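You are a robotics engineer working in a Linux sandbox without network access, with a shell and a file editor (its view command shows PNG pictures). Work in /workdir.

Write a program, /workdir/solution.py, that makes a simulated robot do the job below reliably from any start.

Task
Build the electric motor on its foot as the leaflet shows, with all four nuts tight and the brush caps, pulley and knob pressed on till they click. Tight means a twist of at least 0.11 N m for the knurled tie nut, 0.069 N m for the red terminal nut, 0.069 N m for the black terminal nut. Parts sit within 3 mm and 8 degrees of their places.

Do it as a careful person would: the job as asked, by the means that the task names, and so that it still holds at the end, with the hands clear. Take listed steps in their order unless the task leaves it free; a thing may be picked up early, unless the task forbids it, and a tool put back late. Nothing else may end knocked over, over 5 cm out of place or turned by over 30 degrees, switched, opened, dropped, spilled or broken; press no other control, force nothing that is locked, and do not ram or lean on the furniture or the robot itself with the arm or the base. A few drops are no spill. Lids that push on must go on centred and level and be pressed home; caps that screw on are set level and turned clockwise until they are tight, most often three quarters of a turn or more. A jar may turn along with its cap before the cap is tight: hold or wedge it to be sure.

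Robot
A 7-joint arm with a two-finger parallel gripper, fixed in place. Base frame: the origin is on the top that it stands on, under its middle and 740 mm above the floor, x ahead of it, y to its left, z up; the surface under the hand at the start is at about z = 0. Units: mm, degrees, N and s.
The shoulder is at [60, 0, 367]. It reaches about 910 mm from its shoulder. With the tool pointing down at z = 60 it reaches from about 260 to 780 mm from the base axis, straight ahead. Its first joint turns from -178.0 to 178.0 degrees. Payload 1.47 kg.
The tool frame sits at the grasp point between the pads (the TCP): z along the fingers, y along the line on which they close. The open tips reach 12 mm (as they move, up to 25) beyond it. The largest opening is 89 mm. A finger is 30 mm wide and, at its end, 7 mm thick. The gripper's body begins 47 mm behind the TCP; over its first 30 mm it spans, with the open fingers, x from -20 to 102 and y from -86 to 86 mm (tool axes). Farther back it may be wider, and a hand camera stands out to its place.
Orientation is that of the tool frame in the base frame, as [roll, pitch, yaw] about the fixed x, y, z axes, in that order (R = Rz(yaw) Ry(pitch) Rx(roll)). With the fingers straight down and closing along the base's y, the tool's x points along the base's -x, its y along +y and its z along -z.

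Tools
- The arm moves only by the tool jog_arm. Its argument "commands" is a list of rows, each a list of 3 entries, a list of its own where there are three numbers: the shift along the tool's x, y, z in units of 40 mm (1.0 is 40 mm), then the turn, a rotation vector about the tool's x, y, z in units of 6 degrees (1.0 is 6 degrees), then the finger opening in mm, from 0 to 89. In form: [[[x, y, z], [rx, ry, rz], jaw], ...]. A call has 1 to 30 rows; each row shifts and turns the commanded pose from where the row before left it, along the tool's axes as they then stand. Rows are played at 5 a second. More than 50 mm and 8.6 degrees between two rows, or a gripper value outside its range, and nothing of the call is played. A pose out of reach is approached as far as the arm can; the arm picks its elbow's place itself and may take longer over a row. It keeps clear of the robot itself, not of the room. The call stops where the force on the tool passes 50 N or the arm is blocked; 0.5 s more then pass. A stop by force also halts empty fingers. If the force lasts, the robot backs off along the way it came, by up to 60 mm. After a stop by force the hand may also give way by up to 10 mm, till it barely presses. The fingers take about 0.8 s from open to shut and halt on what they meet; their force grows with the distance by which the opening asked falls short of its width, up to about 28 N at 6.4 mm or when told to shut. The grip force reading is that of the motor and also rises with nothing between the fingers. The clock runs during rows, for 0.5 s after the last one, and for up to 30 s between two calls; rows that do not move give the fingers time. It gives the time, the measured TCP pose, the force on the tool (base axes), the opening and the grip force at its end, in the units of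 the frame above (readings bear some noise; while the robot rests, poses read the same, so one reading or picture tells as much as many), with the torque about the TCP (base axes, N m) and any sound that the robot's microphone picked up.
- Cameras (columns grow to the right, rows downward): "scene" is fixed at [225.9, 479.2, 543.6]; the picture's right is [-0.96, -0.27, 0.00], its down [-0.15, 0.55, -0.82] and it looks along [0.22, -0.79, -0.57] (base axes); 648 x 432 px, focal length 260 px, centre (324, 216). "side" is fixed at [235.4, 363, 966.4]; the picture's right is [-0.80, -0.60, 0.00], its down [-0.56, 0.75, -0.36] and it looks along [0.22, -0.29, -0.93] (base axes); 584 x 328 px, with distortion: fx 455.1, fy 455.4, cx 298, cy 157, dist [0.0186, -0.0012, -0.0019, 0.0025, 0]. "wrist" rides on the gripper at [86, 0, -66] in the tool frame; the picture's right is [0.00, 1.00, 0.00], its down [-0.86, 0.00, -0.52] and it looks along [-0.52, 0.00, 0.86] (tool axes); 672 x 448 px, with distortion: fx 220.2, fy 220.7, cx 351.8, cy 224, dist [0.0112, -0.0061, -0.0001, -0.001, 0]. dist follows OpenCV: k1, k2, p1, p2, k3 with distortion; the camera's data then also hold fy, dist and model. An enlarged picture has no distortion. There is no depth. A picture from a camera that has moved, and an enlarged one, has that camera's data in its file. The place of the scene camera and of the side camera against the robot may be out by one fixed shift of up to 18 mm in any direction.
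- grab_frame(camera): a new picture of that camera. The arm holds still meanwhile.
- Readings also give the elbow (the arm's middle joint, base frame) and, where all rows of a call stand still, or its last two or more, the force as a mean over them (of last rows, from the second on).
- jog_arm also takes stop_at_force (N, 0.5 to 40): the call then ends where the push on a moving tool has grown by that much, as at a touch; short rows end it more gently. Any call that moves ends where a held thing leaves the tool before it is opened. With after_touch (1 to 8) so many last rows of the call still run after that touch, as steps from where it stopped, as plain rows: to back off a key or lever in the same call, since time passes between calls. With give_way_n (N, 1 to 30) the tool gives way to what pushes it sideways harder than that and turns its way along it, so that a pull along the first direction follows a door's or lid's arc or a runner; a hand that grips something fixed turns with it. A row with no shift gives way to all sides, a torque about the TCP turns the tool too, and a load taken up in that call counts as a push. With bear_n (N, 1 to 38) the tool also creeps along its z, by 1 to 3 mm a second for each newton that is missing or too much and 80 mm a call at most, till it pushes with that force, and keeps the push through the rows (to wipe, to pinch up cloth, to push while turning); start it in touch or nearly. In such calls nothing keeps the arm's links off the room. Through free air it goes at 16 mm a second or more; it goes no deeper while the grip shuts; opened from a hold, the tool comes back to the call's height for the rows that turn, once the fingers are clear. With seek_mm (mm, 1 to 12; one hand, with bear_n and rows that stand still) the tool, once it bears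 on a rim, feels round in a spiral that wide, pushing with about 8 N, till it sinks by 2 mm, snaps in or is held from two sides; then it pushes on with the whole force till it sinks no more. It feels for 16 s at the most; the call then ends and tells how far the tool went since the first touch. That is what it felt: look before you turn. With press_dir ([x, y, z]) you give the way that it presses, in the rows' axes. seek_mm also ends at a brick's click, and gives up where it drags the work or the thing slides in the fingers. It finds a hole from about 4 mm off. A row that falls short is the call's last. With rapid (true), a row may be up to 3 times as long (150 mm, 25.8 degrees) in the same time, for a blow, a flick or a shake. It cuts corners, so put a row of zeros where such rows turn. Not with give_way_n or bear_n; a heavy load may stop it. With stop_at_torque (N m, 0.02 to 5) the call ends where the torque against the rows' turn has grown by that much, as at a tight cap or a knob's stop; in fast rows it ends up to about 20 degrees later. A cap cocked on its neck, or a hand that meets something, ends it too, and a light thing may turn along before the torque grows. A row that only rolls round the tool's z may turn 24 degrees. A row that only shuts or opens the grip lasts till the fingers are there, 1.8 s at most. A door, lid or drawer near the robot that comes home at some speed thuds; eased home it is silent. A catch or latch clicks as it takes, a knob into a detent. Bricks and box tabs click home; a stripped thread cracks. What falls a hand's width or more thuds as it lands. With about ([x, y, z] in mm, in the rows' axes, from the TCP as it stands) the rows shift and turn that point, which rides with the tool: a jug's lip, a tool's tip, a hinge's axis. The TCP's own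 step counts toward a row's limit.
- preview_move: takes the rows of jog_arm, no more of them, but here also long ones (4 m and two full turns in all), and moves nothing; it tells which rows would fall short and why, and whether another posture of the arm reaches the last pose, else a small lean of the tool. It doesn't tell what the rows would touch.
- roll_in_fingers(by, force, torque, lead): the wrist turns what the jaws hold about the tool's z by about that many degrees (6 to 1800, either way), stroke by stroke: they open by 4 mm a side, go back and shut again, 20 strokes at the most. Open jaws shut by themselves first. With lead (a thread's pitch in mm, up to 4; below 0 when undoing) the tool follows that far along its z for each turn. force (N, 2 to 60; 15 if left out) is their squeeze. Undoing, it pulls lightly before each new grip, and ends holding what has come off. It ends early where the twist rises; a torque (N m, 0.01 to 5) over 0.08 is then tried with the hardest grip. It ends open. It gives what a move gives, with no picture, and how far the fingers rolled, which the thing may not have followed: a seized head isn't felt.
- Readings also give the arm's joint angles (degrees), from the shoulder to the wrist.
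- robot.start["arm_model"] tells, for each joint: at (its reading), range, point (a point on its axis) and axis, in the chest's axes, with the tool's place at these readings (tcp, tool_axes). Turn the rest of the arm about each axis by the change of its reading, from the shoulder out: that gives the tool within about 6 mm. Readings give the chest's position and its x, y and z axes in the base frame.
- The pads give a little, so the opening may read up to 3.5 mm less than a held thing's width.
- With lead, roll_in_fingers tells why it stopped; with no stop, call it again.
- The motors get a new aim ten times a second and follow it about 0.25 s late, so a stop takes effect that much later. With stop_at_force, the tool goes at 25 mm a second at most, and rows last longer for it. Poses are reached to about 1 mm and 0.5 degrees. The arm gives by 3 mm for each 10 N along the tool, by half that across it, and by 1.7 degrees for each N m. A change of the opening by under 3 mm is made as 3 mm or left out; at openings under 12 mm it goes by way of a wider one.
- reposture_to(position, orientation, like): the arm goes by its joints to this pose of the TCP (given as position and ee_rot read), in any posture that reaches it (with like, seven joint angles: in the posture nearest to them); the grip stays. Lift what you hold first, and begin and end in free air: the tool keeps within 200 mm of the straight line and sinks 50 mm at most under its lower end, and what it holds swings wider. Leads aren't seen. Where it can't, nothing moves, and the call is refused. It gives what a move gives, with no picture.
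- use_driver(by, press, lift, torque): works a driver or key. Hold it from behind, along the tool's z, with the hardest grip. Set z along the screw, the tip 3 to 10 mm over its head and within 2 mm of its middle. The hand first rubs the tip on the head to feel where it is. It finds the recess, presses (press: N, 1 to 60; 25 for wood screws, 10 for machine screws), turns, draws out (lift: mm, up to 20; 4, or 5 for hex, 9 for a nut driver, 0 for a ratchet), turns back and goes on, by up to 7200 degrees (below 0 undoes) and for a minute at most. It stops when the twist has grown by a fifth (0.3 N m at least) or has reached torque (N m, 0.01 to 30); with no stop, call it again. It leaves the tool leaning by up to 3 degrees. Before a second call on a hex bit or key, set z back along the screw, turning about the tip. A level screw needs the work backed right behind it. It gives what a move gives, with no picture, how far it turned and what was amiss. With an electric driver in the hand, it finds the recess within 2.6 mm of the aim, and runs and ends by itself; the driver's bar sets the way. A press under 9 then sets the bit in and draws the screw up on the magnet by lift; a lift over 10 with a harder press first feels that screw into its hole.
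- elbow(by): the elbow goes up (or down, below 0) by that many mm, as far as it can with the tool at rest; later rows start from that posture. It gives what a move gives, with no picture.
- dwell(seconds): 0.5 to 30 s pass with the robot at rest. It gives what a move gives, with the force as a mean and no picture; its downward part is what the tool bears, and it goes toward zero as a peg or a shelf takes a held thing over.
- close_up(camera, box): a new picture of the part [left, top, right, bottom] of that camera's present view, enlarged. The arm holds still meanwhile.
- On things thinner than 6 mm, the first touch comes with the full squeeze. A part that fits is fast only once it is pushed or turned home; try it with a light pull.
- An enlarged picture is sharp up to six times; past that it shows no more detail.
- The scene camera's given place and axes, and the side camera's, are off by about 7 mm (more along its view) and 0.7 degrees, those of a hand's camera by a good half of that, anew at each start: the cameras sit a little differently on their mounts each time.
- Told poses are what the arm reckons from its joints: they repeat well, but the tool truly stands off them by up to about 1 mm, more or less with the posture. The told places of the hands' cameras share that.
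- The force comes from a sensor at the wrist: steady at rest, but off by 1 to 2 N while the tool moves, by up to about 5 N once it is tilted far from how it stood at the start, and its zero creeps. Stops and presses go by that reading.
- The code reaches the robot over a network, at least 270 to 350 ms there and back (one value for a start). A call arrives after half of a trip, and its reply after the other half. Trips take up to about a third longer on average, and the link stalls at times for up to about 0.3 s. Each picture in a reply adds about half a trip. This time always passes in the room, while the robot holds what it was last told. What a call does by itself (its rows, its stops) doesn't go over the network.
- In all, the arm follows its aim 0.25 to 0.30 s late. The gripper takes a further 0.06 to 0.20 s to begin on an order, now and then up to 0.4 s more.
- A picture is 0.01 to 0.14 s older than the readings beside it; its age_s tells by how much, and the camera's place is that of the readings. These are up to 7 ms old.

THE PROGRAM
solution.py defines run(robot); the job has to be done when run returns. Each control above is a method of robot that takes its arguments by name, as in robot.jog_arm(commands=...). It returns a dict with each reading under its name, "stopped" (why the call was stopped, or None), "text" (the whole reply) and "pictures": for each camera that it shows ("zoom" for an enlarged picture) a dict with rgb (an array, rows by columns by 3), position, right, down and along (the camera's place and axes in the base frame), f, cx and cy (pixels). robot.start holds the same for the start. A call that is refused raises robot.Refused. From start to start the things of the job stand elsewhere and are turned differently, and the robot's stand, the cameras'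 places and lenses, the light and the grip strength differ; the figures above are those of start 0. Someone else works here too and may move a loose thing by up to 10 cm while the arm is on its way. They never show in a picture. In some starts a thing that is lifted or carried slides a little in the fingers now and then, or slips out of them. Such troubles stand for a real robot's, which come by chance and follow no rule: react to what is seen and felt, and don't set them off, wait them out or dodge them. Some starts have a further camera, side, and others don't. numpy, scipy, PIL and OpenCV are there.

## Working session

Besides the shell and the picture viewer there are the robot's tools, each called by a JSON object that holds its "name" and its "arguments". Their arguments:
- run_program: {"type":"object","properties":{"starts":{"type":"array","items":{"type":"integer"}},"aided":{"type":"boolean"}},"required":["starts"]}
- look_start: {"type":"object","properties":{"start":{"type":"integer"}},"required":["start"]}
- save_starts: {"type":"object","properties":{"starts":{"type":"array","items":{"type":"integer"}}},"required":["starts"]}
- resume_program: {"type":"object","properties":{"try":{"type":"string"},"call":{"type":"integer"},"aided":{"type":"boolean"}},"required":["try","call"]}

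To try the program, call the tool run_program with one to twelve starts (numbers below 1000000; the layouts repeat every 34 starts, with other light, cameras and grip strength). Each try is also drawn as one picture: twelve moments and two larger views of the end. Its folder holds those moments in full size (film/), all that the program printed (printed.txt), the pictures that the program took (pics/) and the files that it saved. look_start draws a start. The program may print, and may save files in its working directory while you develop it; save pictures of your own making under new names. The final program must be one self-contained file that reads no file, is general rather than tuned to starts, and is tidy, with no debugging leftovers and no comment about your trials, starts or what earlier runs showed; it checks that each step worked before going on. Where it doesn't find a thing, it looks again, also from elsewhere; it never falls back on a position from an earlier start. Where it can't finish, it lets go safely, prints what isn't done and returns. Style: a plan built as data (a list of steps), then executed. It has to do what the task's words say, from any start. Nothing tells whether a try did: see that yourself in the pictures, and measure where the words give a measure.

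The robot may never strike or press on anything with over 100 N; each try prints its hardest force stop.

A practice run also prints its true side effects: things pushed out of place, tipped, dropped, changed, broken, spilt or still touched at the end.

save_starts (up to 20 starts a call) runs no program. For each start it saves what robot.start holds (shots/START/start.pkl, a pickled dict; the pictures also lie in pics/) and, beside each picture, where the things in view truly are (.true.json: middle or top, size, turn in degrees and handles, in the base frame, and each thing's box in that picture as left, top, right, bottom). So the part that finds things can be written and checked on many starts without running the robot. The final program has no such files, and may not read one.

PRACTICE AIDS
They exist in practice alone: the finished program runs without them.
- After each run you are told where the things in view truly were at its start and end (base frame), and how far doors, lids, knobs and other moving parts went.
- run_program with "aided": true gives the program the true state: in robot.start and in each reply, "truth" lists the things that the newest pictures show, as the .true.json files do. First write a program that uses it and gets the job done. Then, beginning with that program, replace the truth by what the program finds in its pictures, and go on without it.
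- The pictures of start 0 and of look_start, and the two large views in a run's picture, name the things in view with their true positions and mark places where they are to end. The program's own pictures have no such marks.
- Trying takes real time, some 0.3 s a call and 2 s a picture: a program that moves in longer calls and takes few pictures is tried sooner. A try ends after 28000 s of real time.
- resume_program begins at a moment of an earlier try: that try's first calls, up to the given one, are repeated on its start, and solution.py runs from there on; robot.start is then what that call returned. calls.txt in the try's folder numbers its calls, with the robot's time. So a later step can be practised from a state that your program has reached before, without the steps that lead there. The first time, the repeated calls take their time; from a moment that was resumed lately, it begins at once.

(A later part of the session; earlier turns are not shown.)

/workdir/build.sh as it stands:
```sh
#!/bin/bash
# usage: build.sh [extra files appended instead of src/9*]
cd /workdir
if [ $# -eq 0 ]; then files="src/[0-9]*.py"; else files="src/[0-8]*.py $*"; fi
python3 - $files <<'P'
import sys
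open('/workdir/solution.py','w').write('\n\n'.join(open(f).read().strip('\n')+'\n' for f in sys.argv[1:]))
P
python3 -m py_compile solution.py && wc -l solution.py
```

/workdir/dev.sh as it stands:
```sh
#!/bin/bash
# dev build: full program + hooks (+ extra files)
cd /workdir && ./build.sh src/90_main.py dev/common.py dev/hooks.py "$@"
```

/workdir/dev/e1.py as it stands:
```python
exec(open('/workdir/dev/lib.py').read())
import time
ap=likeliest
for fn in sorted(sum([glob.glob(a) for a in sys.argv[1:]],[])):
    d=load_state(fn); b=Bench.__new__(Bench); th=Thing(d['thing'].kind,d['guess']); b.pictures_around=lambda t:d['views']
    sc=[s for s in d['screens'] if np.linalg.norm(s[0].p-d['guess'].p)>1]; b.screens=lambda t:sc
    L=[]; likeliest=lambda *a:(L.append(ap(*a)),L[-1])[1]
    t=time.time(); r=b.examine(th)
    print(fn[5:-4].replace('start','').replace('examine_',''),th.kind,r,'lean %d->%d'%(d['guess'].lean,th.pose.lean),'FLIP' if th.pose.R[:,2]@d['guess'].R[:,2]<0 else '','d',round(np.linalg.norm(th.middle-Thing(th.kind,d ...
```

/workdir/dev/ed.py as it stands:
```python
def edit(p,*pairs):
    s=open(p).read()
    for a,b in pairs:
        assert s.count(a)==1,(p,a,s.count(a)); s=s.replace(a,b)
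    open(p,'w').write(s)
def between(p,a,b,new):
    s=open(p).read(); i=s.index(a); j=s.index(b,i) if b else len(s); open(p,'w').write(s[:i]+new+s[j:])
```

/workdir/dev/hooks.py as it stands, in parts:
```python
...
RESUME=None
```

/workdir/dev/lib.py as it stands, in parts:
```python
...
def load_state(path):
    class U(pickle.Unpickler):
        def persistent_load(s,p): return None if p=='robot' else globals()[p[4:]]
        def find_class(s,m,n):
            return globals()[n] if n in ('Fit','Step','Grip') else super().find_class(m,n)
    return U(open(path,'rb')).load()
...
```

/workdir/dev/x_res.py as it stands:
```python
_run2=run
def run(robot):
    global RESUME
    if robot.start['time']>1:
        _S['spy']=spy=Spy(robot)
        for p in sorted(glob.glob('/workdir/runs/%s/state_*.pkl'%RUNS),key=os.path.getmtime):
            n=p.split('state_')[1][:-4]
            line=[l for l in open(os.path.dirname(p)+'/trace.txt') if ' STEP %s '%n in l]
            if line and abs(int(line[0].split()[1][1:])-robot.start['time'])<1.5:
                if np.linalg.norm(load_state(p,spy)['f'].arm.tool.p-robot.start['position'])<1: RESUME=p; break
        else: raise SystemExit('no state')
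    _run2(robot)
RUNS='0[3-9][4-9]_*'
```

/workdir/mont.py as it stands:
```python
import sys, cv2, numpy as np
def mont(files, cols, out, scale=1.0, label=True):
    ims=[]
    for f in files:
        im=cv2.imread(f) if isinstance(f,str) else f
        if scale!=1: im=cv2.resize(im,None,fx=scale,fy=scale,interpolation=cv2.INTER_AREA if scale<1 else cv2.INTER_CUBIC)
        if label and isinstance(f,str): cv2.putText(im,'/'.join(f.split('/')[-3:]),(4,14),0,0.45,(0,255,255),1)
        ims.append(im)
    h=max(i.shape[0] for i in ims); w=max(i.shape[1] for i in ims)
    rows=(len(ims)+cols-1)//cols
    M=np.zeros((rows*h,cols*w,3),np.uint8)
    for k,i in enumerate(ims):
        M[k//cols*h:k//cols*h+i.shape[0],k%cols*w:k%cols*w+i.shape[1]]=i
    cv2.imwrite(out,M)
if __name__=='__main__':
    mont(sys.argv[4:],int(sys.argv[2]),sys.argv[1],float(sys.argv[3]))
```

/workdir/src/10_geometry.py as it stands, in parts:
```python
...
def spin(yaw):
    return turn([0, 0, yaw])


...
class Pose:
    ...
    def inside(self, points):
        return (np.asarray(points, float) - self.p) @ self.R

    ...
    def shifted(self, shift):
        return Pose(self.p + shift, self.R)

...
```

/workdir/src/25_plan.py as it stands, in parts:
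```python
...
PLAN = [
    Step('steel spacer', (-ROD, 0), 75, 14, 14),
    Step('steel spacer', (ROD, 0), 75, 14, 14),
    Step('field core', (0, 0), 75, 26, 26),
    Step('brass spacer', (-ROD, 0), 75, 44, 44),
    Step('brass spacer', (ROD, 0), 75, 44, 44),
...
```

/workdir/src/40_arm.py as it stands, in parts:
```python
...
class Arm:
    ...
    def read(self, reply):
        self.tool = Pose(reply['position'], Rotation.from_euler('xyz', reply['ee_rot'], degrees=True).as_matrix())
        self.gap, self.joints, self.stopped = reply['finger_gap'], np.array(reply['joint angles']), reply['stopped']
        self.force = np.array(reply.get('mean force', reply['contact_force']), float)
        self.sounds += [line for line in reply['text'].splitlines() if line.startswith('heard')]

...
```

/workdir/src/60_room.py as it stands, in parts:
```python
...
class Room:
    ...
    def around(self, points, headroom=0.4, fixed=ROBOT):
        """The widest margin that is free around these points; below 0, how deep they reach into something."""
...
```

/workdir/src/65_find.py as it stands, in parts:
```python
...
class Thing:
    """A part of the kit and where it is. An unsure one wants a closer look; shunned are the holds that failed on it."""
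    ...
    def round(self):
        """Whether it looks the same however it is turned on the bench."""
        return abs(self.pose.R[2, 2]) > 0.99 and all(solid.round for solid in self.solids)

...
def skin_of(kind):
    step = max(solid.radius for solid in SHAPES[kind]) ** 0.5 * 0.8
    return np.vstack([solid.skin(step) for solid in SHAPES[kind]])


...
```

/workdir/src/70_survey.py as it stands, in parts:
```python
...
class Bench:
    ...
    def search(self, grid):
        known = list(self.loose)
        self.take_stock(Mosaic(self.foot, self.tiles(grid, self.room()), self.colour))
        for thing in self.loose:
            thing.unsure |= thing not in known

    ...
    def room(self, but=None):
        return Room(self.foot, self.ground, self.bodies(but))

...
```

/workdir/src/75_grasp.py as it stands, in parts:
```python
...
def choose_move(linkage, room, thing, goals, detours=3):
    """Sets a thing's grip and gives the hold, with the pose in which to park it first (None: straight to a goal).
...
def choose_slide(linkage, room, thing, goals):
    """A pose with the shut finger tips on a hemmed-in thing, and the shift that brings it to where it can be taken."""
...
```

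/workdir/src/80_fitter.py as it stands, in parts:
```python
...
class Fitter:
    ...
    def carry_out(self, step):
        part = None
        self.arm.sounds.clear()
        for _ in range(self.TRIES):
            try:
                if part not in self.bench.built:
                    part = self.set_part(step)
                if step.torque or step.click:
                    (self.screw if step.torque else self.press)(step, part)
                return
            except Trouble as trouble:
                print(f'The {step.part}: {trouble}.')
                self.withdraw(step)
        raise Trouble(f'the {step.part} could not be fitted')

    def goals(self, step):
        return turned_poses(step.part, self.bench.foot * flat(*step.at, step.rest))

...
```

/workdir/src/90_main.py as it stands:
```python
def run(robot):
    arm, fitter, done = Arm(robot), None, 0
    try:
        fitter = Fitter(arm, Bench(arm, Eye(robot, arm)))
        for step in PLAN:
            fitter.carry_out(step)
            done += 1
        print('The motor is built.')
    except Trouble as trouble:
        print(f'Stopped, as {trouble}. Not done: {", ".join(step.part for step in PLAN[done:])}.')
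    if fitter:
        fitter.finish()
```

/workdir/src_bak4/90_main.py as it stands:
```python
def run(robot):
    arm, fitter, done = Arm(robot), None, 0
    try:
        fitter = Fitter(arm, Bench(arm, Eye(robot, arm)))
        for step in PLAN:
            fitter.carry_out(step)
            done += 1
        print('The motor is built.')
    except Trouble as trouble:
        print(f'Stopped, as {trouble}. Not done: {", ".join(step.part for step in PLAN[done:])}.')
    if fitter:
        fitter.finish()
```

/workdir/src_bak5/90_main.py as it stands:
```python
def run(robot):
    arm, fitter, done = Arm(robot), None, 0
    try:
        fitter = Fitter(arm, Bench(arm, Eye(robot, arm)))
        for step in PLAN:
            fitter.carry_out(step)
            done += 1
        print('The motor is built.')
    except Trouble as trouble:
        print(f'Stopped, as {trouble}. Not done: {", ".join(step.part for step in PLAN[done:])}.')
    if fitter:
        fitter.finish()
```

```bash
cd /workdir && python3 - <<'P' > /tmp/pl.txt
import glob,re
for t in sorted(glob.glob('runs/*/trace.txt')):
    for l in open(t):
        m=re.search(r'EXAMINE brush plate True o(\d+)',l)
        if m:
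            import os; p=t[:-9]+'examine_%s.pkl'%m.group(1)
            if os.path.exists(p): print(p)
P
grep -v "046_start1\(78\|79\|81\)" /tmp/pl.txt > /tmp/p1; grep "046_start1\(78\|79\|81\)" /tmp/pl.txt | awk 'NR%2==1' > /tmp/p2; wc -l /tmp/p1 /tmp/p2; (python3 dev/e1.py $(cat /tmp/p1) > /tmp/o1 2>&1 &  python3 dev/e1.py $(cat /tmp/p2) > /tmp/o2 2>&1; wait); cat /tmp/o1 /tmp/o2
```

```text
 13 /tmp/p1
 11 /tmp/p2
 24 total
034_97/038 brush plate True lean 0->0  d 0.6 low 8.9 merit [473, 330, 473] cl [0.71, 0.6, 0.71] 2s
034_97/043 brush plate True lean 0->0  d 0.5 low 8.9 merit [463, -24, 463] cl [0.7, 0.33, 0.7] 2s
034_97/049 brush plate True lean 0->0  d 3.9 low 55.3 merit [-144, 458, 346, 458] cl [0.22, 0.71, 0.6, 0.71] 12s
034_97/055 brush plate True lean 0->0  d 2.1 low 59.9 merit [392, 47, 392] cl [0.7, 0.39, 0.7] 4s
040_141/120 brush plate True lean 0->10  d 1.7 low 0.0 merit [505, 226, 505] cl [0.73, 0.5, 0.73] 4s
040_141/126 brush plate True lean 0->0  d 1.0 low 0.0 merit [437, 5, 437] cl [0.67, 0.35, 0.67] 2s
040_144/247 brush plate True lean 0->0  d 1.4 low 0.0 merit [437, -25, 437] cl [0.67, 0.33, 0.67] 2s
040_144/255 brush plate True lean 0->0  d 0.2 low 0.0 merit [431, -25, 431] cl [0.66, 0.33, 0.66] 2s
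040_144/263 brush plate True lean 0->0  d 0.8 low -0.0 merit [448, -35, 448] cl [0.67, 0.32, 0.67] 2s
040_144/271 brush plate True lean 0->0  d 9.9 low 0.0 merit [-63, 435, -58, 435] cl [0.3, 0.66, 0.31, 0.66] 7s
040_150/176 brush plate True lean 0->8  d 1.5 low 0.0 merit [562, 401, 562] cl [0.77, 0.63, 0.77] 4s
040_150/182 brush plate True lean 0->0  d 0.7 low 0.0 merit [455, -73, 455] cl [0.68, 0.3, 0.68] 2s
046_180/037 brush plate True lean 0->0  d 0.6 low 9.0 merit [533, 371, 533] cl [0.75, 0.61, 0.75] 3s
046_178/038 brush plate True lean 0->180 FLIP d 2.9 low 0.0 merit [323, 555, 323] cl [0.58, 0.72, 0.58] 2s
046_178/053 brush plate True lean 0->180 FLIP d 2.2 low 56.1 merit [183, 450, 450, 450] cl [0.52, 0.71, 0.71, 0.71] 11s
046_178/064 brush plate True lean 0->180 FLIP d 6.2 low 0.0 merit [-182, 570, 570, 570] cl [0.21, 0.73, 0.73, 0.73] 8s
046_178/080 brush plate True lean 0->180 FLIP d 6.2 low 0.0 merit [-200, 554, 553, 553] cl [0.2, 0.73, 0.73, 0.73] 7s
046_179/043 brush plate True lean 0->180 FLIP d 6.2 low 0.0 merit [-112, 539, 539, 539] cl [0.27, 0.72, 0.72, 0.72] 7s
046_179/059 brush plate True lean 0->180 FLIP d 6.6 low 0.0 merit [307, 573, 307] cl [0.58, 0.74, 0.58] 2s
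046_179/075 brush plate True lean 0->180 FLIP d 6.2 low 0.0 merit [-102, 547, 546, 547] cl [0.28, 0.72, 0.72, 0.72] 7s
046_181/126 brush plate True lean 0->180 FLIP d 6.2 low 0.0 merit [256, 562, 562, 562] cl [0.54, 0.74, 0.74, 0.74] 7s
046_181/141 brush plate True lean 0->180 FLIP d 1.6 low 55.4 merit [169, 428, 426, 428] cl [0.5, 0.7, 0.7, 0.7] 13s
046_181/152 brush plate True lean 0->180 FLIP d 6.1 low 0.0 merit [-39, 534, 534, 534] cl [0.32, 0.71, 0.71, 0.71] 7s
046_181/163 brush plate True lean 0->179 FLIP d 6.3 low 0.0 merit [-37, 555, 555, 555] cl [0.32, 0.74, 0.74, 0.74] 8s
```

```bash
cd /workdir && cat > dev/x_stop.py <<'P'
def EXTRA(f):
    i=int(RESUME.split('state_')[1][:-4])
    for step in PLAN[i:i+NSTEPS]: f.carry_out(step)
    print('done')
NSTEPS=2
P
./dev.sh dev/x_res.py dev/x_stop.py; grep -n "STEP 3" runs/046_start183/trace.txt; sed -n 152,155p runs/046_start183/calls.txt | cut -c1-120; grep "STEP 7" runs/046_start1{78,79,81}/trace.txt
```

```text
2290 solution.py
25:#153 t288 STEP 3 brass spacer sounds 
152 288.9 s jog_arm
153 289.2 s close_up
154 292.9 s jog_arm
155 294.7 s reposture_to
runs/046_start178/trace.txt:#255 t487 STEP 7 brush plate sounds 
runs/046_start179/trace.txt:#253 t492 STEP 7 brush plate sounds 
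runs/046_start181/trace.txt:#1120 t2778 STEP 7 brush plate sounds ['heard: thud']
```

{"name": "resume_program", "arguments": {"try": "046_start183", "call": 153}}

```text
start 183: the program ran to its end; ended at 452 s after 82 calls; force stops 0; side effects: none; picture: runs/047_start183/film.png
truly, at the start (base frame, mm): steel spacer middle [35.0, 361.0, 6.0], turned -118.0 degrees; brass spacer middle [125.0, 471.0, 8.0], turned 139.0 degrees; steel spacer middle [99.0, 376.0, 6.0], turned -18.0 degrees; brass spacer middle [208.0, 67.0, 8.0], turned 26.0 degrees; field core middle [321.0, 370.0, 9.0], turned 180.0 degrees; field coil middle [223.0, 264.0, 22.0], turned -50.0 degrees; motor armature middle [211.0, 156.0, 43.0], turned 3.0 degrees; brush plate middle [534.0, 349.0, 15.0], turned 25.0 degrees; carbon brush middle [209.0, 360.0, 16.0], turned -26.0 degrees; copper switch wheel middle [563.0, -18.0, 6.0], turned -110.0 degrees; knurled tie nut middle [544.0, 203.0, 5.0], turned 2.0 degrees; knurled tie nut middle [513.0, 91.0, 5.0], turned -90.0 degrees; brush cap middle [400.0, 103.0, 8.0], turned 41.0 degrees; brush cap middle [565.0, 155.0, 8.0], turned -146.0 degrees; teal motor pulley middle [407.0, 414.0, 7.0], turned 78.0 degrees; cream switch knob middle [384.0, 56.0, 7.0], turned 138.0 degrees
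truly, at the end (base frame, mm): steel spacer middle [442.0, 247.0, 20.0], turned 179.0 degrees; brass spacer middle [442.0, 247.0, 52.0], turned 170.0 degrees; steel spacer middle [359.0, 247.0, 20.0], turned -58.0 degrees; brass spacer middle [358.0, 247.0, 52.0], turned 57.0 degrees; field core middle [400.0, 260.0, 35.0], turned 0.0 degrees; field coil middle [223.0, 264.0, 22.0], turned -50.0 degrees; motor armature middle [211.0, 156.0, 43.0], turned 3.0 degrees; brush plate middle [534.0, 349.0, 15.0], turned 25.0 degrees; carbon brush middle [174.0, 377.0, 16.0], turned -26.0 degrees; carbon brush middle [209.0, 360.0, 16.0], turned -26.0 degrees; copper switch wheel middle [563.0, -18.0, 6.0], turned -110.0 degrees; knurled tie nut middle [544.0, 203.0, 5.0], turned 2.0 degrees; knurled tie nut middle [513.0, 91.0, 5.0], turned -90.0 degrees; brush cap middle [400.0, 103.0, 8.0], turned 41.0 degrees; brush cap middle [565.0, 155.0, 8.0], turned -146.0 degrees; teal motor pulley middle [407.0, 414.0, 7.0], turned 78.0 degrees
The brass spacer: it is not where it was.
The brass spacer: it does not come up with the hand.
done
```

{"name": "resume_program", "arguments": {"try": "046_start179", "call": 253}}

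```text
start 179: the program ran to its end; ended at 1149 s after 263 calls; force stops 0; side effects: none; picture: runs/048_start179/film.png
truly, at the start (base frame, mm): steel spacer middle [550.0, 360.0, 6.0], turned 137.0 degrees; brass spacer middle [331.0, 195.0, 8.0], turned -124.0 degrees; steel spacer middle [398.0, 61.0, 6.0], turned -49.0 degrees; brass spacer middle [294.0, 8.0, 8.0], turned 85.0 degrees; field core middle [289.0, 272.0, 9.0], turned -8.0 degrees; field coil middle [430.0, 159.0, 22.0], turned 6.0 degrees; motor armature middle [328.0, 141.0, 43.0], turned 62.0 degrees; brush plate middle [696.0, 272.0, 15.0], turned 28.0 degrees; copper switch wheel middle [642.0, 183.0, 6.0], turned -103.0 degrees; knurled tie nut middle [462.0, 110.0, 5.0], turned -13.0 degrees; knurled tie nut middle [417.0, 316.0, 5.0], turned 143.0 degrees; brush cap middle [483.0, 415.0, 8.0], turned -54.0 degrees; brush cap middle [612.0, 73.0, 8.0], turned 59.0 degrees; teal motor pulley middle [605.0, 289.0, 7.0], turned 32.0 degrees; cream switch knob middle [563.0, 75.0, 7.0], turned 66.0 degrees; red terminal nut middle [600.0, 114.0, 6.0], turned 113.0 degrees
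truly, at the end (base frame, mm): steel spacer middle [458.0, 247.0, 20.0], turned 128.0 degrees; brass spacer middle [458.0, 247.0, 52.0], turned -153.0 degrees; steel spacer middle [543.0, 247.0, 20.0], turned -28.0 degrees; brass spacer middle [542.0, 246.0, 52.0], turned 115.0 degrees; field core middle [500.0, 260.0, 35.0], turned 0.0 degrees; field coil middle [501.0, 288.0, 36.0], turned 0.0 degrees; motor armature middle [500.0, 247.0, 59.0], turned 63.0 degrees; brush plate middle [500.0, 246.0, 65.0], turned -180.0 degrees; copper switch wheel middle [642.0, 183.0, 6.0], turned -103.0 degrees; knurled tie nut middle [462.0, 110.0, 5.0], turned -13.0 degrees; knurled tie nut middle [458.0, 247.0, 68.0], turned 35.0 degrees; brush cap middle [483.0, 415.0, 8.0], turned -54.0 degrees; brush cap middle [612.0, 73.0, 8.0], turned 59.0 degrees; teal motor pulley middle [605.0, 289.0, 7.0], turned 32.0 degrees; cream switch knob middle [563.0, 75.0, 7.0], turned 66.0 degrees; red terminal nut middle [600.0, 114.0, 6.0], turned 113.0 degrees
The brush plate: the arm was held up on its way.
done
```

```bash
cd /workdir && grep -vE "fit |gauge" runs/047_start183/trace.txt | cut -c1-210 | head -30; grep -E "TROUBLE|EXAMINE|SLIDE|grip |PARK|SAB|stock" runs/048_start179/trace.txt | cut -c1-190; grep -E "out of reach|blocked" runs/047_start183/calls_full.txt | cut -c1-40,250-520
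```

```text
#153 t0 STEP 3 brass spacer sounds 
#153 t0   grip brass spacer at [-192. -180.    0.] tilt 0 lean 10 world 10 twist -4 margin 12 touch 11.75
#157 t296 TROUBLE it is not where it was in pick set_part carry_out [-188. -178.   64.] 28.0 None
#175 t327 stock missing [] low []
#187 t351   EXAMINE brass spacer True o004 views 3 clarity 0.56 at [-267.3  -225.13    0.  ] lean 0.0 was [-268.55 -225.25    0.  ] 0.0 paint 0.35
#187 t351   grip brass spacer at [-267. -225.    0.] tilt 0 lean 36 world 36 twist -15 margin 0 touch 10.5
#196 t369    play {'stop_at_force': 15} part [-265.85 -225.31    2.61] F [ 0.1 -0.2 -0.7] gap 14.0 None 
#196 t369 TROUBLE it does not come up with the hand in pick set_part carry_out [-260. -225.   33.] 14.0 None
#198 t372    play {'stop_at_force': 15} part [-265.69 -225.31    2.5 ] F [ 0.  -0.2 -0.7] gap 14.0 None 
#208 t395    play {'stop_at_force': 4} part [-41.66   0.05  75.12] F [0.3 0.  0.3] gap 14.0 stopped in row 7: the force  
#209 t402    play {'bear_n': 4, 'seek_mm': 2} part [-40.96   1.65  44.02] F [0.33 0.06 1.14] gap 14.0 stopped in row 3: it sank an 
#210 t404    play {'stop_at_force': 4} part [-41.01   1.72  44.03] F [-0.3 -0.3  2.7] gap 14.0 None 
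#213 t407 STEP 4 brass spacer sounds 
#213 t407   grip brass spacer at [-275.  225.    0.] tilt 0 lean 0 world 0 twist -82 margin 6 touch 13.0
#232 t447    play {'stop_at_force': 4} part [41.7  -0.32 44.  ] F [-0.1  0.1 -0.1] gap 14.0 stopped in row 7: the force  
#269 t513 stock missing [] low []
#281 t538   EXAMINE brush plate True o003 views 3 clarity 0.7 at [-314.25  168.64   11.  ] lean 180.0 was [-313.45  169.06    9.  ] 0.0 paint 0.82
#281 t538   grip brush plate at [-314.  169.   11.] tilt 180 lean 180 world 0 twist -89 margin 12 touch 3.25 PARK [-360.  180.   11.] tilt 180 fall 0.1
#313 t602   EXAMINE brush plate True o009 views 3 clarity 0.73 at [-359.98  179.53   11.  ] lean 180.0 was [-360.  180.   11.] 180.0 paint 0.76
#313 t602   grip brush plate at [-360.  180.   11.] tilt 180 lean 120 world 60 twist 27 margin 6 touch 3.25 PARK [-358.  179.   48.] tilt 66 fall 0.0
#346 t675   EXAMINE brush plate True o015 views 3 clarity 0.66 at [-336.53  174.98    0.  ] lean 0.0 was [-327.5   171.22    0.  ] 0.0 paint 0.72
#346 t675   grip brush plate at [-337.  175.    0.] tilt 0 lean 0 world 0 twist 89 margin 12 touch 2.5
#359 t705 TROUBLE the arm was held up on its way in swing travel carry [-336.  175.  148.] 40.2 the held thing left the tool; the commanded pose is now the measured one
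#377 t732 stock missing [] low []
#389 t757   EXAMINE brush plate True o020 views 3 clarity 0.68 at [-337.83  173.09    0.  ] lean 0.0 was [-334.5   174.25    9.  ] 0.0 paint 0.81
#389 t757   grip brush plate at [-338.  173.    0.] tilt 0 lean 0 world 0 twist 73 margin 12 touch 2.5
#413 t811   grip tie nut at [-84.  70.   0.] tilt 0 lean 0 world 0 twist 78 margin 6 touch 8.0
   time: 369.8 | position: [141.0, 21.7, [201.8, 15.9, 628.2] | out of reach, approached as far as the arm can: row 2 (row 2: the arm would meet the robot's body; short by 4.0 mm and 0.0 degrees) | joints allow a turn about the tool's z of: [20.0, -20.0]
   time: 372.2 | position: [141.1, 21.7,: [201.8, 15.9, 628.2] | out of reach, approached as far as the arm can: row 1 (row 1: the arm would meet the robot's body; short by 3.0 mm and 0.0 degrees) | joints allow a turn about the tool's z of: [20.0, -20.0]
```

```bash
cd /workdir && grep -h "not where it was" runs/0{2,3,4}*/printed.txt | sort | uniq -c; ls -d runs/0{2,3,4}* | wc -l; for t in $(grep -l "not where it was" runs/0{3,4}*/trace.txt); do echo $t $(grep -B3 -A4 "not where it was" $t | grep -E "grip .* at" | head -2 | sed -E 's/.*grip //; s/tilt.*//' | tr '\n' '>'); done | head -40
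```

```text
      1 Stopped: it is not where it was. Not done: steel spacer, field core, brass spacer, brass spacer, field coil, armature, brush plate, tie nut, tie nut, carbon brush, carbon brush, brush cap, brush cap, pulley, black nut, red nut, switch wheel, switch knob.
      4 The brass spacer: it is not where it was.
      2 The brush cap: it is not where it was.
      1 The field coil: it is not where it was.
      3 The field core: it is not where it was.
      6 The steel spacer: it is not where it was.
      1 The switch knob: it is not where it was.
      1 The tie nut: it is not where it was.
      1 brass spacer it is not where it was
      2 brass spacer: it is not where it was.
      5 carbon brush: it is not where it was.
      1 pulley it is not where it was
      1 red nut it is not where it was
      1 red nut: it is not where it was.
      1 tie nut: it is not where it was.
112
runs/031_start68/trace.txt switch knob at [ -46. -194. 0.] >switch knob at [-108. -197. 0.] >
runs/032_start77/trace.txt field core at [-214. 12. 0.] >field core at [-154. 38. 0.] >
runs/032_start79/trace.txt field core at [-32. 108. 0.] >field core at [ 11. 130. 0.] >
runs/032_start82/trace.txt brush cap at [ 173. -100. 0.] >brush cap at [ 79. -126. 0.] >
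runs/033_start85/trace.txt steel spacer at [-223. -158. 0.] >steel spacer at [-192. -113. 0.] >
runs/033_start86/trace.txt steel spacer at [-74. 91. 0.] >steel spacer at [-163. 107. 0.] >
runs/033_start90/trace.txt steel spacer at [-105. 47. 0.] >steel spacer at [-163. 128. 0.] >
runs/034_start122/trace.txt brush cap at [250. 80. 0.] >brush cap at [282. 144. 0.] >
runs/034_start94/trace.txt field coil at [-209. -86. 0.] >field coil at [-258. -11. 0.] >
runs/034_start97/trace.txt brass spacer at [149. -55. 0.] >brass spacer at [ 121. -127. 0.] >
runs/039_start100/trace.txt field core at [-141. -176. 0.] >field core at [-212. -209. 0.] >
runs/039_start101/trace.txt steel spacer at [ 62. 150. 0.] >steel spacer at [-23. 137. 0.] >
runs/039_start98/trace.txt steel spacer at [-311. 143. 0.] >steel spacer at [-329. 96. 0.] >
runs/039_start99/trace.txt tie nut at [-140. -83. 0.] >tie nut at [-102. -37. 0.] >
runs/040_start153/trace.txt brass spacer at [ 1. 6. 48.] >
runs/046_start180/trace.txt steel spacer at [ -47. -101. 0.] >steel spacer at [-140. -75. 0.] >
runs/046_start183/trace.txt brass spacer at [-192. -180. 0.] >
runs/047_start183/trace.txt brass spacer at [-192. -180. 0.] >brass spacer at [-267. -225. 0.] >
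```

```bash
cd /workdir && cat > dev/g7.py <<'P'
exec(open('/workdir/dev/lib.py').read())
import time
half=int(sys.argv[1]); rng=np.random.default_rng(half+int(sys.argv[2])*2)
runs={}
for p in sorted(glob.glob('runs/0[3-4]*/state_18.pkl')):
    r=p.split('/')[1]
    if os.path.exists(f'runs/{r}/state_0.pkl'): runs[int(r.split('start')[1])%34]=r
print(len(runs),flush=True)
for lay,run in sorted(runs.items())[half::2]:
    out=[]
    for i,step in enumerate(PLAN):
        if step.part in ('armature','carbon brush','brush plate'): continue
        try: f=load_state(f'runs/{run}/state_{i}.pkl')['f']
        except Exception as e: out.append('?'); continue
        b=f.bench; L=f.linkage; b.taken=getattr(b,'taken',[])
        ts=[t for t in b.loose if t.kind==step.part]
        if not ts: continue
        old=min(ts,key=lambda t:np.linalg.norm(t.pose.p-b.foot.p)); b.loose.remove(old); room=b.room()
        for _ in range(50):
            th=Thing(step.part,old.pose.shifted(spin(rng.uniform(0,360))[:,0]*rng.uniform(45,100)))
            if room.around(th.pose(skin_of(th.kind)),-1)>=3: break
        else: continue
        t=time.time(); m=choose_move(L,room,th,f.goals(step))
        if m: out.append('%d%s'%(round(180-m[0].lean),'P' if m[1] else '')); continue
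        try: choose_slide(L,room,th,f.goals(step)); out.append('S')
        except Trouble: out.append('[NONE %s %d base %s foot %s]'%(step.part,i,th.pose.p[:2].round(),b.foot.inside(th.pose.p)[:2].round()))
    print(run,*out,flush=True)
P
(python3 dev/g7.py 0 0 > /tmp/o1 2>&1 &  python3 dev/g7.py 1 0 > /tmp/o2 2>&1; wait); cat /tmp/o1 /tmp/o2
```

```text
33
031_start68 0 0 0 0 45 0 0 0 0 [NONE brush cap 13 base [ 98. -83.] foot [ 389. -169.]] 0 0 0 0 0
031_start70 S 0 0 0 0 0 10 0 0 S 20 0 0 0 0
031_start72 0 0 0 0 0 0 0 0 0 0 28 0 0 0 0
031_start74 10 0 0 0 0 0P 0 0 36 28 28 20 0 0 0
032_start76 0 0 0 0 0 0 54 20 0 0 0 0 0 0 0
046_start180 0 0 0 0 0 0 0 0 0 20 0 36 10 0
046_start182 0 0 0 0 0 45 0 0 0 S 0 10 0 0
033_start83 0 36 0 0 0 0 0 0 20 0 0 0 0 0 0
033_start85 0 0 0 0 36 0 0 0 0 0 0 0 0 10 0
033_start87 0 0 [NONE field core 2 base [128. 185.] foot [-372. -113.]] 0 0 10 0 0 0 36 0 0 0 0 0
033_start89 0 0 S 0 0 0 0 0 0 0 0 0 0 0 0
034_start91 0 0 0 0 [NONE brass spacer 4 base [ 92. 145.] foot [-308. -102.]] 36 0 0 20 28 0 0 0 0 0
034_start93 0 0 S 0 S 0 0 0 0 0 0 0 0 0 0
034_start95 0 0 0 0 0 0 0 20 0 20 0 0 0 28 0
039_start131 0 0 0 0 0 0 0 0 0 0 0 0 28 0 0
039_start99 0 0 0 0 0 10 0 0 0 0 0 0 20 10 0
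039_start101 0 0 0 20 0 0 0 0 0 20 0 0 0 0 0
33
032_start103 0 S 10 0 0 0 0 0 20 0 0 0 0 0 0
031_start71 0 0 0 0 10 0 0 0 0 0 0 0 0 0 0
031_start73 0 0 0 0 0 0 0 10 0 20 0 0 0 0 0
031_start75 0 10 0 10 0 0 0 0 0 0 45 0 0 0 0
032_start77 0 0 0 0 10 0 0 0 20 0 0 0 0 0 0
032_start79 0 0 0 0 0 0 20 0 0 0 10 0 0 0 0
032_start82 0 0 0 0 0 [NONE field coil 5 base [ 54. 210.] foot [-396.  -87.]] 0 20 0 0 0 0 0 0 0
033_start84 0 10 0 0 0 0 0 0 20 36 0 10 0 0 10
033_start86 0 0 0 0 0 0 0 0 0 20 10 10 0 0 0
039_start156 0 0 0 0 20 36P 0 0 20 0 0 10 0 0 0
033_start90 0 0 0 0 0 36 0 54 0 20 0 0 0 20 0
034_start92 0 10 0 0 0 0 0 0 0 20 0 0 0 0 0
034_start94 0 0 0 0 28 0 0 0 0 0 0 10 28 0 10
039_start130 0 0 0 0 20 0 0 0 0 20 0 0 0 [NONE switch wheel 17 base [106.  84.] foot [ 215. -191.]] 0
039_start98 60 0 0 0 0 0 0 10 0 36 0 0 0 0 0
039_start100 0 0 0 0 0 0 0 0 28 0 0 60 0 0 0
```

```bash
cd /workdir && python3 - <<'P'
exec(open('/workdir/dev/ed.py').read())
edit('src/80_fitter.py',("            except Trouble as trouble:\n                print(f'The {step.part}: {trouble}.')","            except (Trouble, self.arm.robot.Refused) as trouble:\n                print(f'The {step.part}: {trouble}.')"))
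edit('src/90_main.py',("    except Trouble as trouble:","    except (Trouble, robot.Refused) as trouble:"))
P
./build.sh; awk 'length>120{print FILENAME": "FNR": "length}' src/*.py; python3 - <<'P'
import ast,re,collections
s=open('/workdir/solution.py').read(); t=ast.parse(s)
names=set()
for n in ast.walk(t):
    if isinstance(n,(ast.FunctionDef,ast.ClassDef)): names.add(n.name)
    if isinstance(n,ast.Name) and isinstance(n.ctx,ast.Store): names.add(n.id)
    if isinstance(n,ast.Attribute) and isinstance(n.ctx,ast.Store): names.add(n.attr)
    if isinstance(n,ast.arg): names.add(n.arg)
    if isinstance(n,ast.alias): names.add(n.asname or n.name)
print([n for n in names if len(re.findall(r'\b%s\b'%n,s))<2])
for f in ast.walk(t):
    if isinstance(f,ast.FunctionDef):
        st={n.id for n in ast.walk(f) if isinstance(n,ast.Name) and isinstance(n.ctx,ast.Store)}|{a.arg for a in f.args.args}
        ld={n.id for n in ast.walk(f) if isinstance(n,ast.Name) and isinstance(n.ctx,ast.Load)}
        u=st-ld-{'_','self'}
        if u: print(f.name,u)
P
grep -c crack runs/046_start18[02]/calls_full.txt; cat src/50_foot.py; sed -n '1,60p;95,170p' src/30_view.py
```

```text
2154 solution.py
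src/30_view.py: 97: 122
src/30_view.py: 104: 122
src/40_arm.py: 84: 121
src/40_arm.py: 85: 124
src/40_arm.py: 159: 121
src/40_arm.py: 209: 121
src/60_room.py: 74: 121
src/60_room.py: 101: 122
src/65_find.py: 206: 135
src/65_find.py: 208: 123
src/65_find.py: 239: 122
src/70_survey.py: 15: 123
src/75_grasp.py: 41: 124
src/75_grasp.py: 73: 121
src/80_fitter.py: 179: 121
src/80_fitter.py: 187: 122
src/80_fitter.py: 282: 121
['__call__', '__mul__']
runs/046_start180/calls_full.txt:0
runs/046_start182/calls_full.txt:0
# ---------------------------------------------------------------- the foot and the hand camera's mount

def opponent(rgb):
    """Lightness, red against green and yellow against blue, each free of the light's strength."""
    tone = np.log(rgb.astype(np.float32) + 24)
    return np.stack([tone.mean(-1), tone[..., 0] - tone[..., 1], tone[..., 1] - tone[..., 2]], -1)


def foot_colours(xy):
    """The foot from above, as opponent colours against the bench."""
    patches = [(FOOT[0], (0, 0.3, 0.5)), (FOOT[1], (-0.5, 0.08, 0.03)), (FOOT[3], (0.1, 0.2, 0.8)),
               (FOOT[4], (0, 0.9, 0.1)), (FOOT[6], (-0.2, 0.5, 0.25))]
    colours = np.zeros(xy.shape[:-1] + (3,), np.float32)
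    for solid, colour in patches:
        colours[solid.beyond(xy) < 0] = colour
    return colours


def guess_feet(view, count=3):
    """The places on the bench that look most like the foot, with their likeness."""
    cell, weights = 3.0, np.float32([0.35, 1.0, 0.7])
    grid = lattice(np.arange(-300, 951, cell), np.arange(-900, 901, cell))
    points = with_z(grid, PLATE_TOP + 2)
    pixels = view.project(points)
    inside = view.holds(pixels) & (view.camera.inside(points)[..., 2] > 50)
    plan = opponent(view.sample(pixels)) * weights
    plan[~inside] = np.median(plan[inside], 0)
    plan += np.random.default_rng(0).normal(0, 0.02, plan.shape).astype(np.float32)
    patch = lattice(*[np.arange(-96, 97, cell)] * 2)
    best, best_yaw = -1.0, 0.0
    for yaw in range(0, 360, 8):
        template = cv2.GaussianBlur(foot_colours(patch @ spin(yaw)[:2, :2]) * weights, (0, 0), 1.0)
        likeness = cv2.matchTemplate(plan, template, cv2.TM_CCOEFF_NORMED)
        best_yaw, best = np.where(likeness > best, yaw, best_yaw), np.maximum(best, likeness)
    peaks = np.argwhere(best == ndimage.maximum_filter(best, 21))
    peaks = sorted(map(tuple, peaks), key=lambda peak: -best[peak])[:count]
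    half = len(patch) // 2
    return [(float(best[i, j]), flat(*grid[i + half, j + half], 0, best_yaw[i, j])) for i, j in peaks]


def lay_on_holes(view, foot):
    """The pose near this one that has the bearing on a brass spot and the holes on wood-coloured ones."""
    cell, half = 0.5, 90
    near = lattice(*[np.arange(-36.0, 37)] * 2)
    rgb = cv2.GaussianBlur(view.sample(view.project(foot(with_z(near, 22)))).astype(np.float32), (0, 0), 5)
    foot = foot * flat(*near.reshape(-1, 2)[(rgb[..., 1] - rgb[..., 2]).argmax()])
    patch = with_z(lattice(*[np.arange(-half, half, cell)] * 2), FOOT_HOLES[0, 2])
    wood = opponent(view.sample(view.project(foot(patch))))[..., 1:].sum(-1)
    spots = np.clip(cv2.GaussianBlur(wood, (0, 0), 1.3 / cell) - cv2.GaussianBlur(wood, (0, 0), 3.5 / cell), -0.1, 0.1)
    shifts = lattice(*[np.arange(-5, 5.1, 0.5)] * 2).reshape(-1, 2)
    best = (-np.inf, foot)
    for yaw in np.arange(-9, 9.1):
        for scale in np.arange(0.92, 1.09, 0.02):
            holes = scale * FOOT_HOLES[:, :2] @ spin(yaw)[:2, :2].T
            index = np.clip(np.round((shifts[:, None] + holes + half) / cell).astype(int), 0, len(spots) - 1)
            score = spots[index[..., 0], index[..., 1]].mean(1)
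            if score.max() > best[0]:
                best = (score.max(), foot * flat(*shifts[score.argmax()], 0, yaw))
    return best[1]


def find_holes(view, foot, screens=()):
    """The foot's holes that the picture shows near their expected places: their points and pixels."""
    patch = with_z(lattice(*[np.arange(-5.5, 5.6, 0.25)] * 2), 0)
    radius = np.linalg.norm(patch, axis=-1)
    centres = foot(FOOT_HOLES)
    clear = ~hidden(centres, view.eye, [(foot, FOOT[3:])] + view.screens + list(screens), 2.0)
    for _ in range(2):
        pixels = view.project(centres[:, None, None] + patch)
        rgb = view.sample(pixels).astype(float)
        wood = rgb[..., 0] - rgb[..., 2]
        ground = np.median(wood[:, radius > 4], 1)[:, None, None]
        peak = np.percentile(wood[:, radius < 4], 93, 1)[:, None, None]
        share = (wood - ground) / np.maximum(peak - ground, 1)
        spot = np.clip(2 * share - 0.5, 0, 1) * (radius < 4.5)
        area = spot.sum((1, 2))
        centres = centres + (spot[..., None] * patch).sum((1, 2)) / np.maximum(area, 1)[:, None]
    good = (clear & view.holds(pixels).all((1, 2)) & ((peak - ground).ravel() > 9) & (np.abs(area / 16 - 12.5) < 5)
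            & (np.percentile(share[:, radius > 4], 97, 1) < 0.4))
    return FOOT_HOLES[good], view.project(centres[good])


def fit_foot(views, foot, mount):
    """Fits the foot's place and the camera's mount to the holes. Also gives how many holes agree in each view."""
    state = vec(mount.p, turn_of(mount.R), foot.p[:2], foot.yaw)
    usual = np.array([5, 5, 10, 0.5, 0.5, 0.5])

    def poses(x):
        return flat(x[6], x[7], 0, x[8]), Pose(x[:3], turn(x[3:6]))

    def misses(x, sightings):
        place, seat = poses(x)
        return [(view.project(place(points), view.told * seat) - pixels) / view.scale(place.p)
                for view, (points, pixels) in zip(views, sightings)]

    for rough in (True, False):
        foot, mount = poses(state)
        for view in views:
            view.camera = view.told * mount
        sightings = [find_holes(view, lay_on_holes(view, foot) if rough else foot) for view in views]
        state = least_squares(lambda x: vec(np.vstack(misses(x, sightings)).ravel(), 0.6 * x[:6] / usual),
                              state, loss='soft_l1', f_scale=0.4).x
    return *poses(state), [int((np.linalg.norm(miss, axis=1) < 0.9).sum()) for miss in misses(state, sightings)]
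# ---------------------------------------------------------------- pictures

class View:
    """A picture with its camera. The mount corrects the camera's told place."""

    def __init__(self, picture, mount=None, screens=()):
        self.rgb = np.ascontiguousarray(picture['rgb'])
        u, _, vt = np.linalg.svd(np.stack([picture['right'], picture['down'], picture['along']], 1))
        self.told = Pose(picture['position'], u @ vt)
        self.camera = self.told * (mount or Pose())
        self.focal = np.array([picture['f'], picture.get('fy', picture['f'])], float)
        self.centre = np.array([picture['cx'], picture['cy']], float) - 0.5
        self.dist = picture.get('dist')
        self.size = np.array(self.rgb.shape[1::-1])
        self.screens = list(screens)

    @property
    def eye(self):
        return self.camera.p

    def project(self, points, camera=None):
        local = (camera or self.camera).inside(points)
        xy = local[..., :2] / np.maximum(local[..., 2:], 1e-3)
        if self.dist is not None:
            k1, k2, p1, p2, k3 = self.dist
            x, y = xy[..., 0], xy[..., 1]
            r = np.minimum(x * x + y * y, 4.0)
            xy = xy * (1 + r * (k1 + r * (k2 + r * k3)))[..., None] + (r < 4.0)[..., None] * np.stack(
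                [2 * p1 * x * y + p2 * (r + 2 * x * x), p1 * (r + 2 * y * y) + 2 * p2 * x * y], -1)
        return np.clip(xy * self.focal + self.centre, -1e4, 1e4)

    def on_level(self, pixels, z):
        """Where the rays of these pixels meet the level z."""
        xy = (np.asarray(pixels, float) - self.centre) / self.focal
        ray = with_z(xy, 1) @ self.camera.R.T
        return self.eye + ray * ((z - self.eye[2]) / ray[..., 2])[..., None]

    def holds(self, pixels, margin=2):
        return ((pixels >= margin) & (pixels <= self.size - 1 - margin)).all(-1)

    def scale(self, point):
        """Pixels to the millimetre at this point."""
        return self.focal[0] / max(self.camera.inside(point)[2], 1.0)

    @lru_cache(maxsize=8)
    def tone(self, blur):
        """The picture, smoothed, on a scale on which light and shade keep a contrast's size."""
        return np.log(cv2.GaussianBlur(self.rgb.astype(np.float32), (0, 0), blur) + 24)

    def sample(self, pixels, image=None):
        image = self.rgb if image is None else image
        grid = pixels.reshape(-1, pixels.shape[-2], 2).astype(np.float32)
        rows = [cv2.remap(image, grid[i:i + 30000], None, cv2.INTER_LINEAR, borderMode=cv2.BORDER_REPLICATE)
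                for i in range(0, len(grid), 30000)]
        return np.concatenate(rows).reshape(pixels.shape[:-1] + image.shape[2:])

    def edges(self, solids, pose, step, screens=()):
        """Points (in the thing's frame) on its edges in plain sight, and the edges' normals in the picture."""
        eye = pose.inside(self.eye)
        found = [edge for solid in solids for edge in solid.edges(eye, step)]

def sharpness(view, solids, pose, screens=()):
    """For points on a thing's edges, how sharply the picture shows them (0 to 1) and how much they tell of its height."""
    points, normals = view.edges(solids, pose, sum(2 * solid.radius for solid in solids) / 130, screens)
    if not len(points):
        return np.zeros((2, 0))
    pixels = view.project(pose(points))
    steps = view.contrast(pixels, normals, np.array([-1, -0.25, 0, 0.25, 1]) * view.scale(pose.p), 1.0)
    ridge = np.maximum(steps[:, 1:4].max(1) - steps[:, [0, 4]].mean(1), 0)
    return np.stack([ridge / (ridge + 2 * FAINT), (unit(view.project(pose(points) + UP) - pixels) * normals).sum(1) ** 2])


def edge_field(tone):
    """An image's sharp edges as complex numbers: their strength and twice their normal's direction."""
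    edge = ((cv2.Sobel(tone, -1, 0, 1) + 1j * cv2.Sobel(tone, -1, 1, 0)) ** 2).sum(-1) / 64 + 1e-9
    steep = np.sqrt(np.abs(edge))
    ridge = np.maximum(steep - 0.8 * cv2.GaussianBlur(steep, (0, 0), 2.5) - 0.004, 0)
    return np.complex64(edge / np.abs(edge) * ridge / (ridge + FAINT))


def smoothed(field, blur):
    return cv2.GaussianBlur(field[..., None].view(np.float32), (0, 0), blur).view(np.complex64)[..., 0]


def nudged(pose, change):
    return Pose(pose.p + change[:3], turn(change[3:]) @ pose.R)


def steps_from(reach):
    """Ever smaller distances within which to look for an edge."""
    return [size for size in (4, 2.5, 1.5, 1, 0.6, 0.4) if size <= reach]


def fit_edges(views, solids, pose, freedom, reaches, screens=()):
    """Moves a thing till its edges lie on the pictures' edges.

    freedom gives, for shifts along and turns about the base's axes, how far each may plausibly go (0: fixed).
    The support is the share of its edges that the pictures bear out.
    """
    freedom = np.array(freedom, float)
    free = np.flatnonzero(freedom)
    change, support, seen = np.zeros(6), 0.0, 0
    step = max(0.8, sum(np.ptp(solid.corners, axis=0).max() for solid in solids) / 110)
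    for reach in reaches:
        now, rows, gaps, strengths = nudged(pose, change), [], [], []
        for view in views:
            points, normals = view.edges(solids, now, step, screens)
            if len(points):
                pixels, scale = view.project(now(points)), view.scale(now.p)
                offsets, strength = view.find_edges(pixels, normals, max(reach * scale, 1.5))
                slopes = [((view.project(nudged(pose, change + 0.01 * np.eye(6)[i])(points)) - pixels)
                           * normals).sum(1) / 0.01 for i in free]
                width = max(reach * scale / 3, 0.6)
                rows.append(np.stack(slopes, 1) / width)
                gaps.append(offsets / width)
                strengths.append(strength)
        seen = sum(map(len, gaps))
        if seen < 12:
            return Fit(now, 0.0, seen)
        rows, gaps, strength = np.vstack(rows), np.hstack(gaps), np.hstack(strengths)
        trust, move = np.clip(strength / (3 * FAINT), 0, 1) ** 2, np.zeros(len(free))
        for _ in range(8):
            weight = 0.25 * trust / (1 + (gaps - rows @ move) ** 2) ** 1.5
            move = np.linalg.solve(rows.T @ (rows * weight[:, None]) + np.diag(freedom[free] ** -2.0),
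                                   rows.T @ (weight * gaps) - change[free] / freedom[free] ** 2)
        change[free] += move
        support = float(np.mean((np.abs(gaps - rows @ move) < 1.6) * np.clip(strength / FAINT - 0.7, 0, 1)))
    return Fit(nudged(pose, change), support, seen)
```

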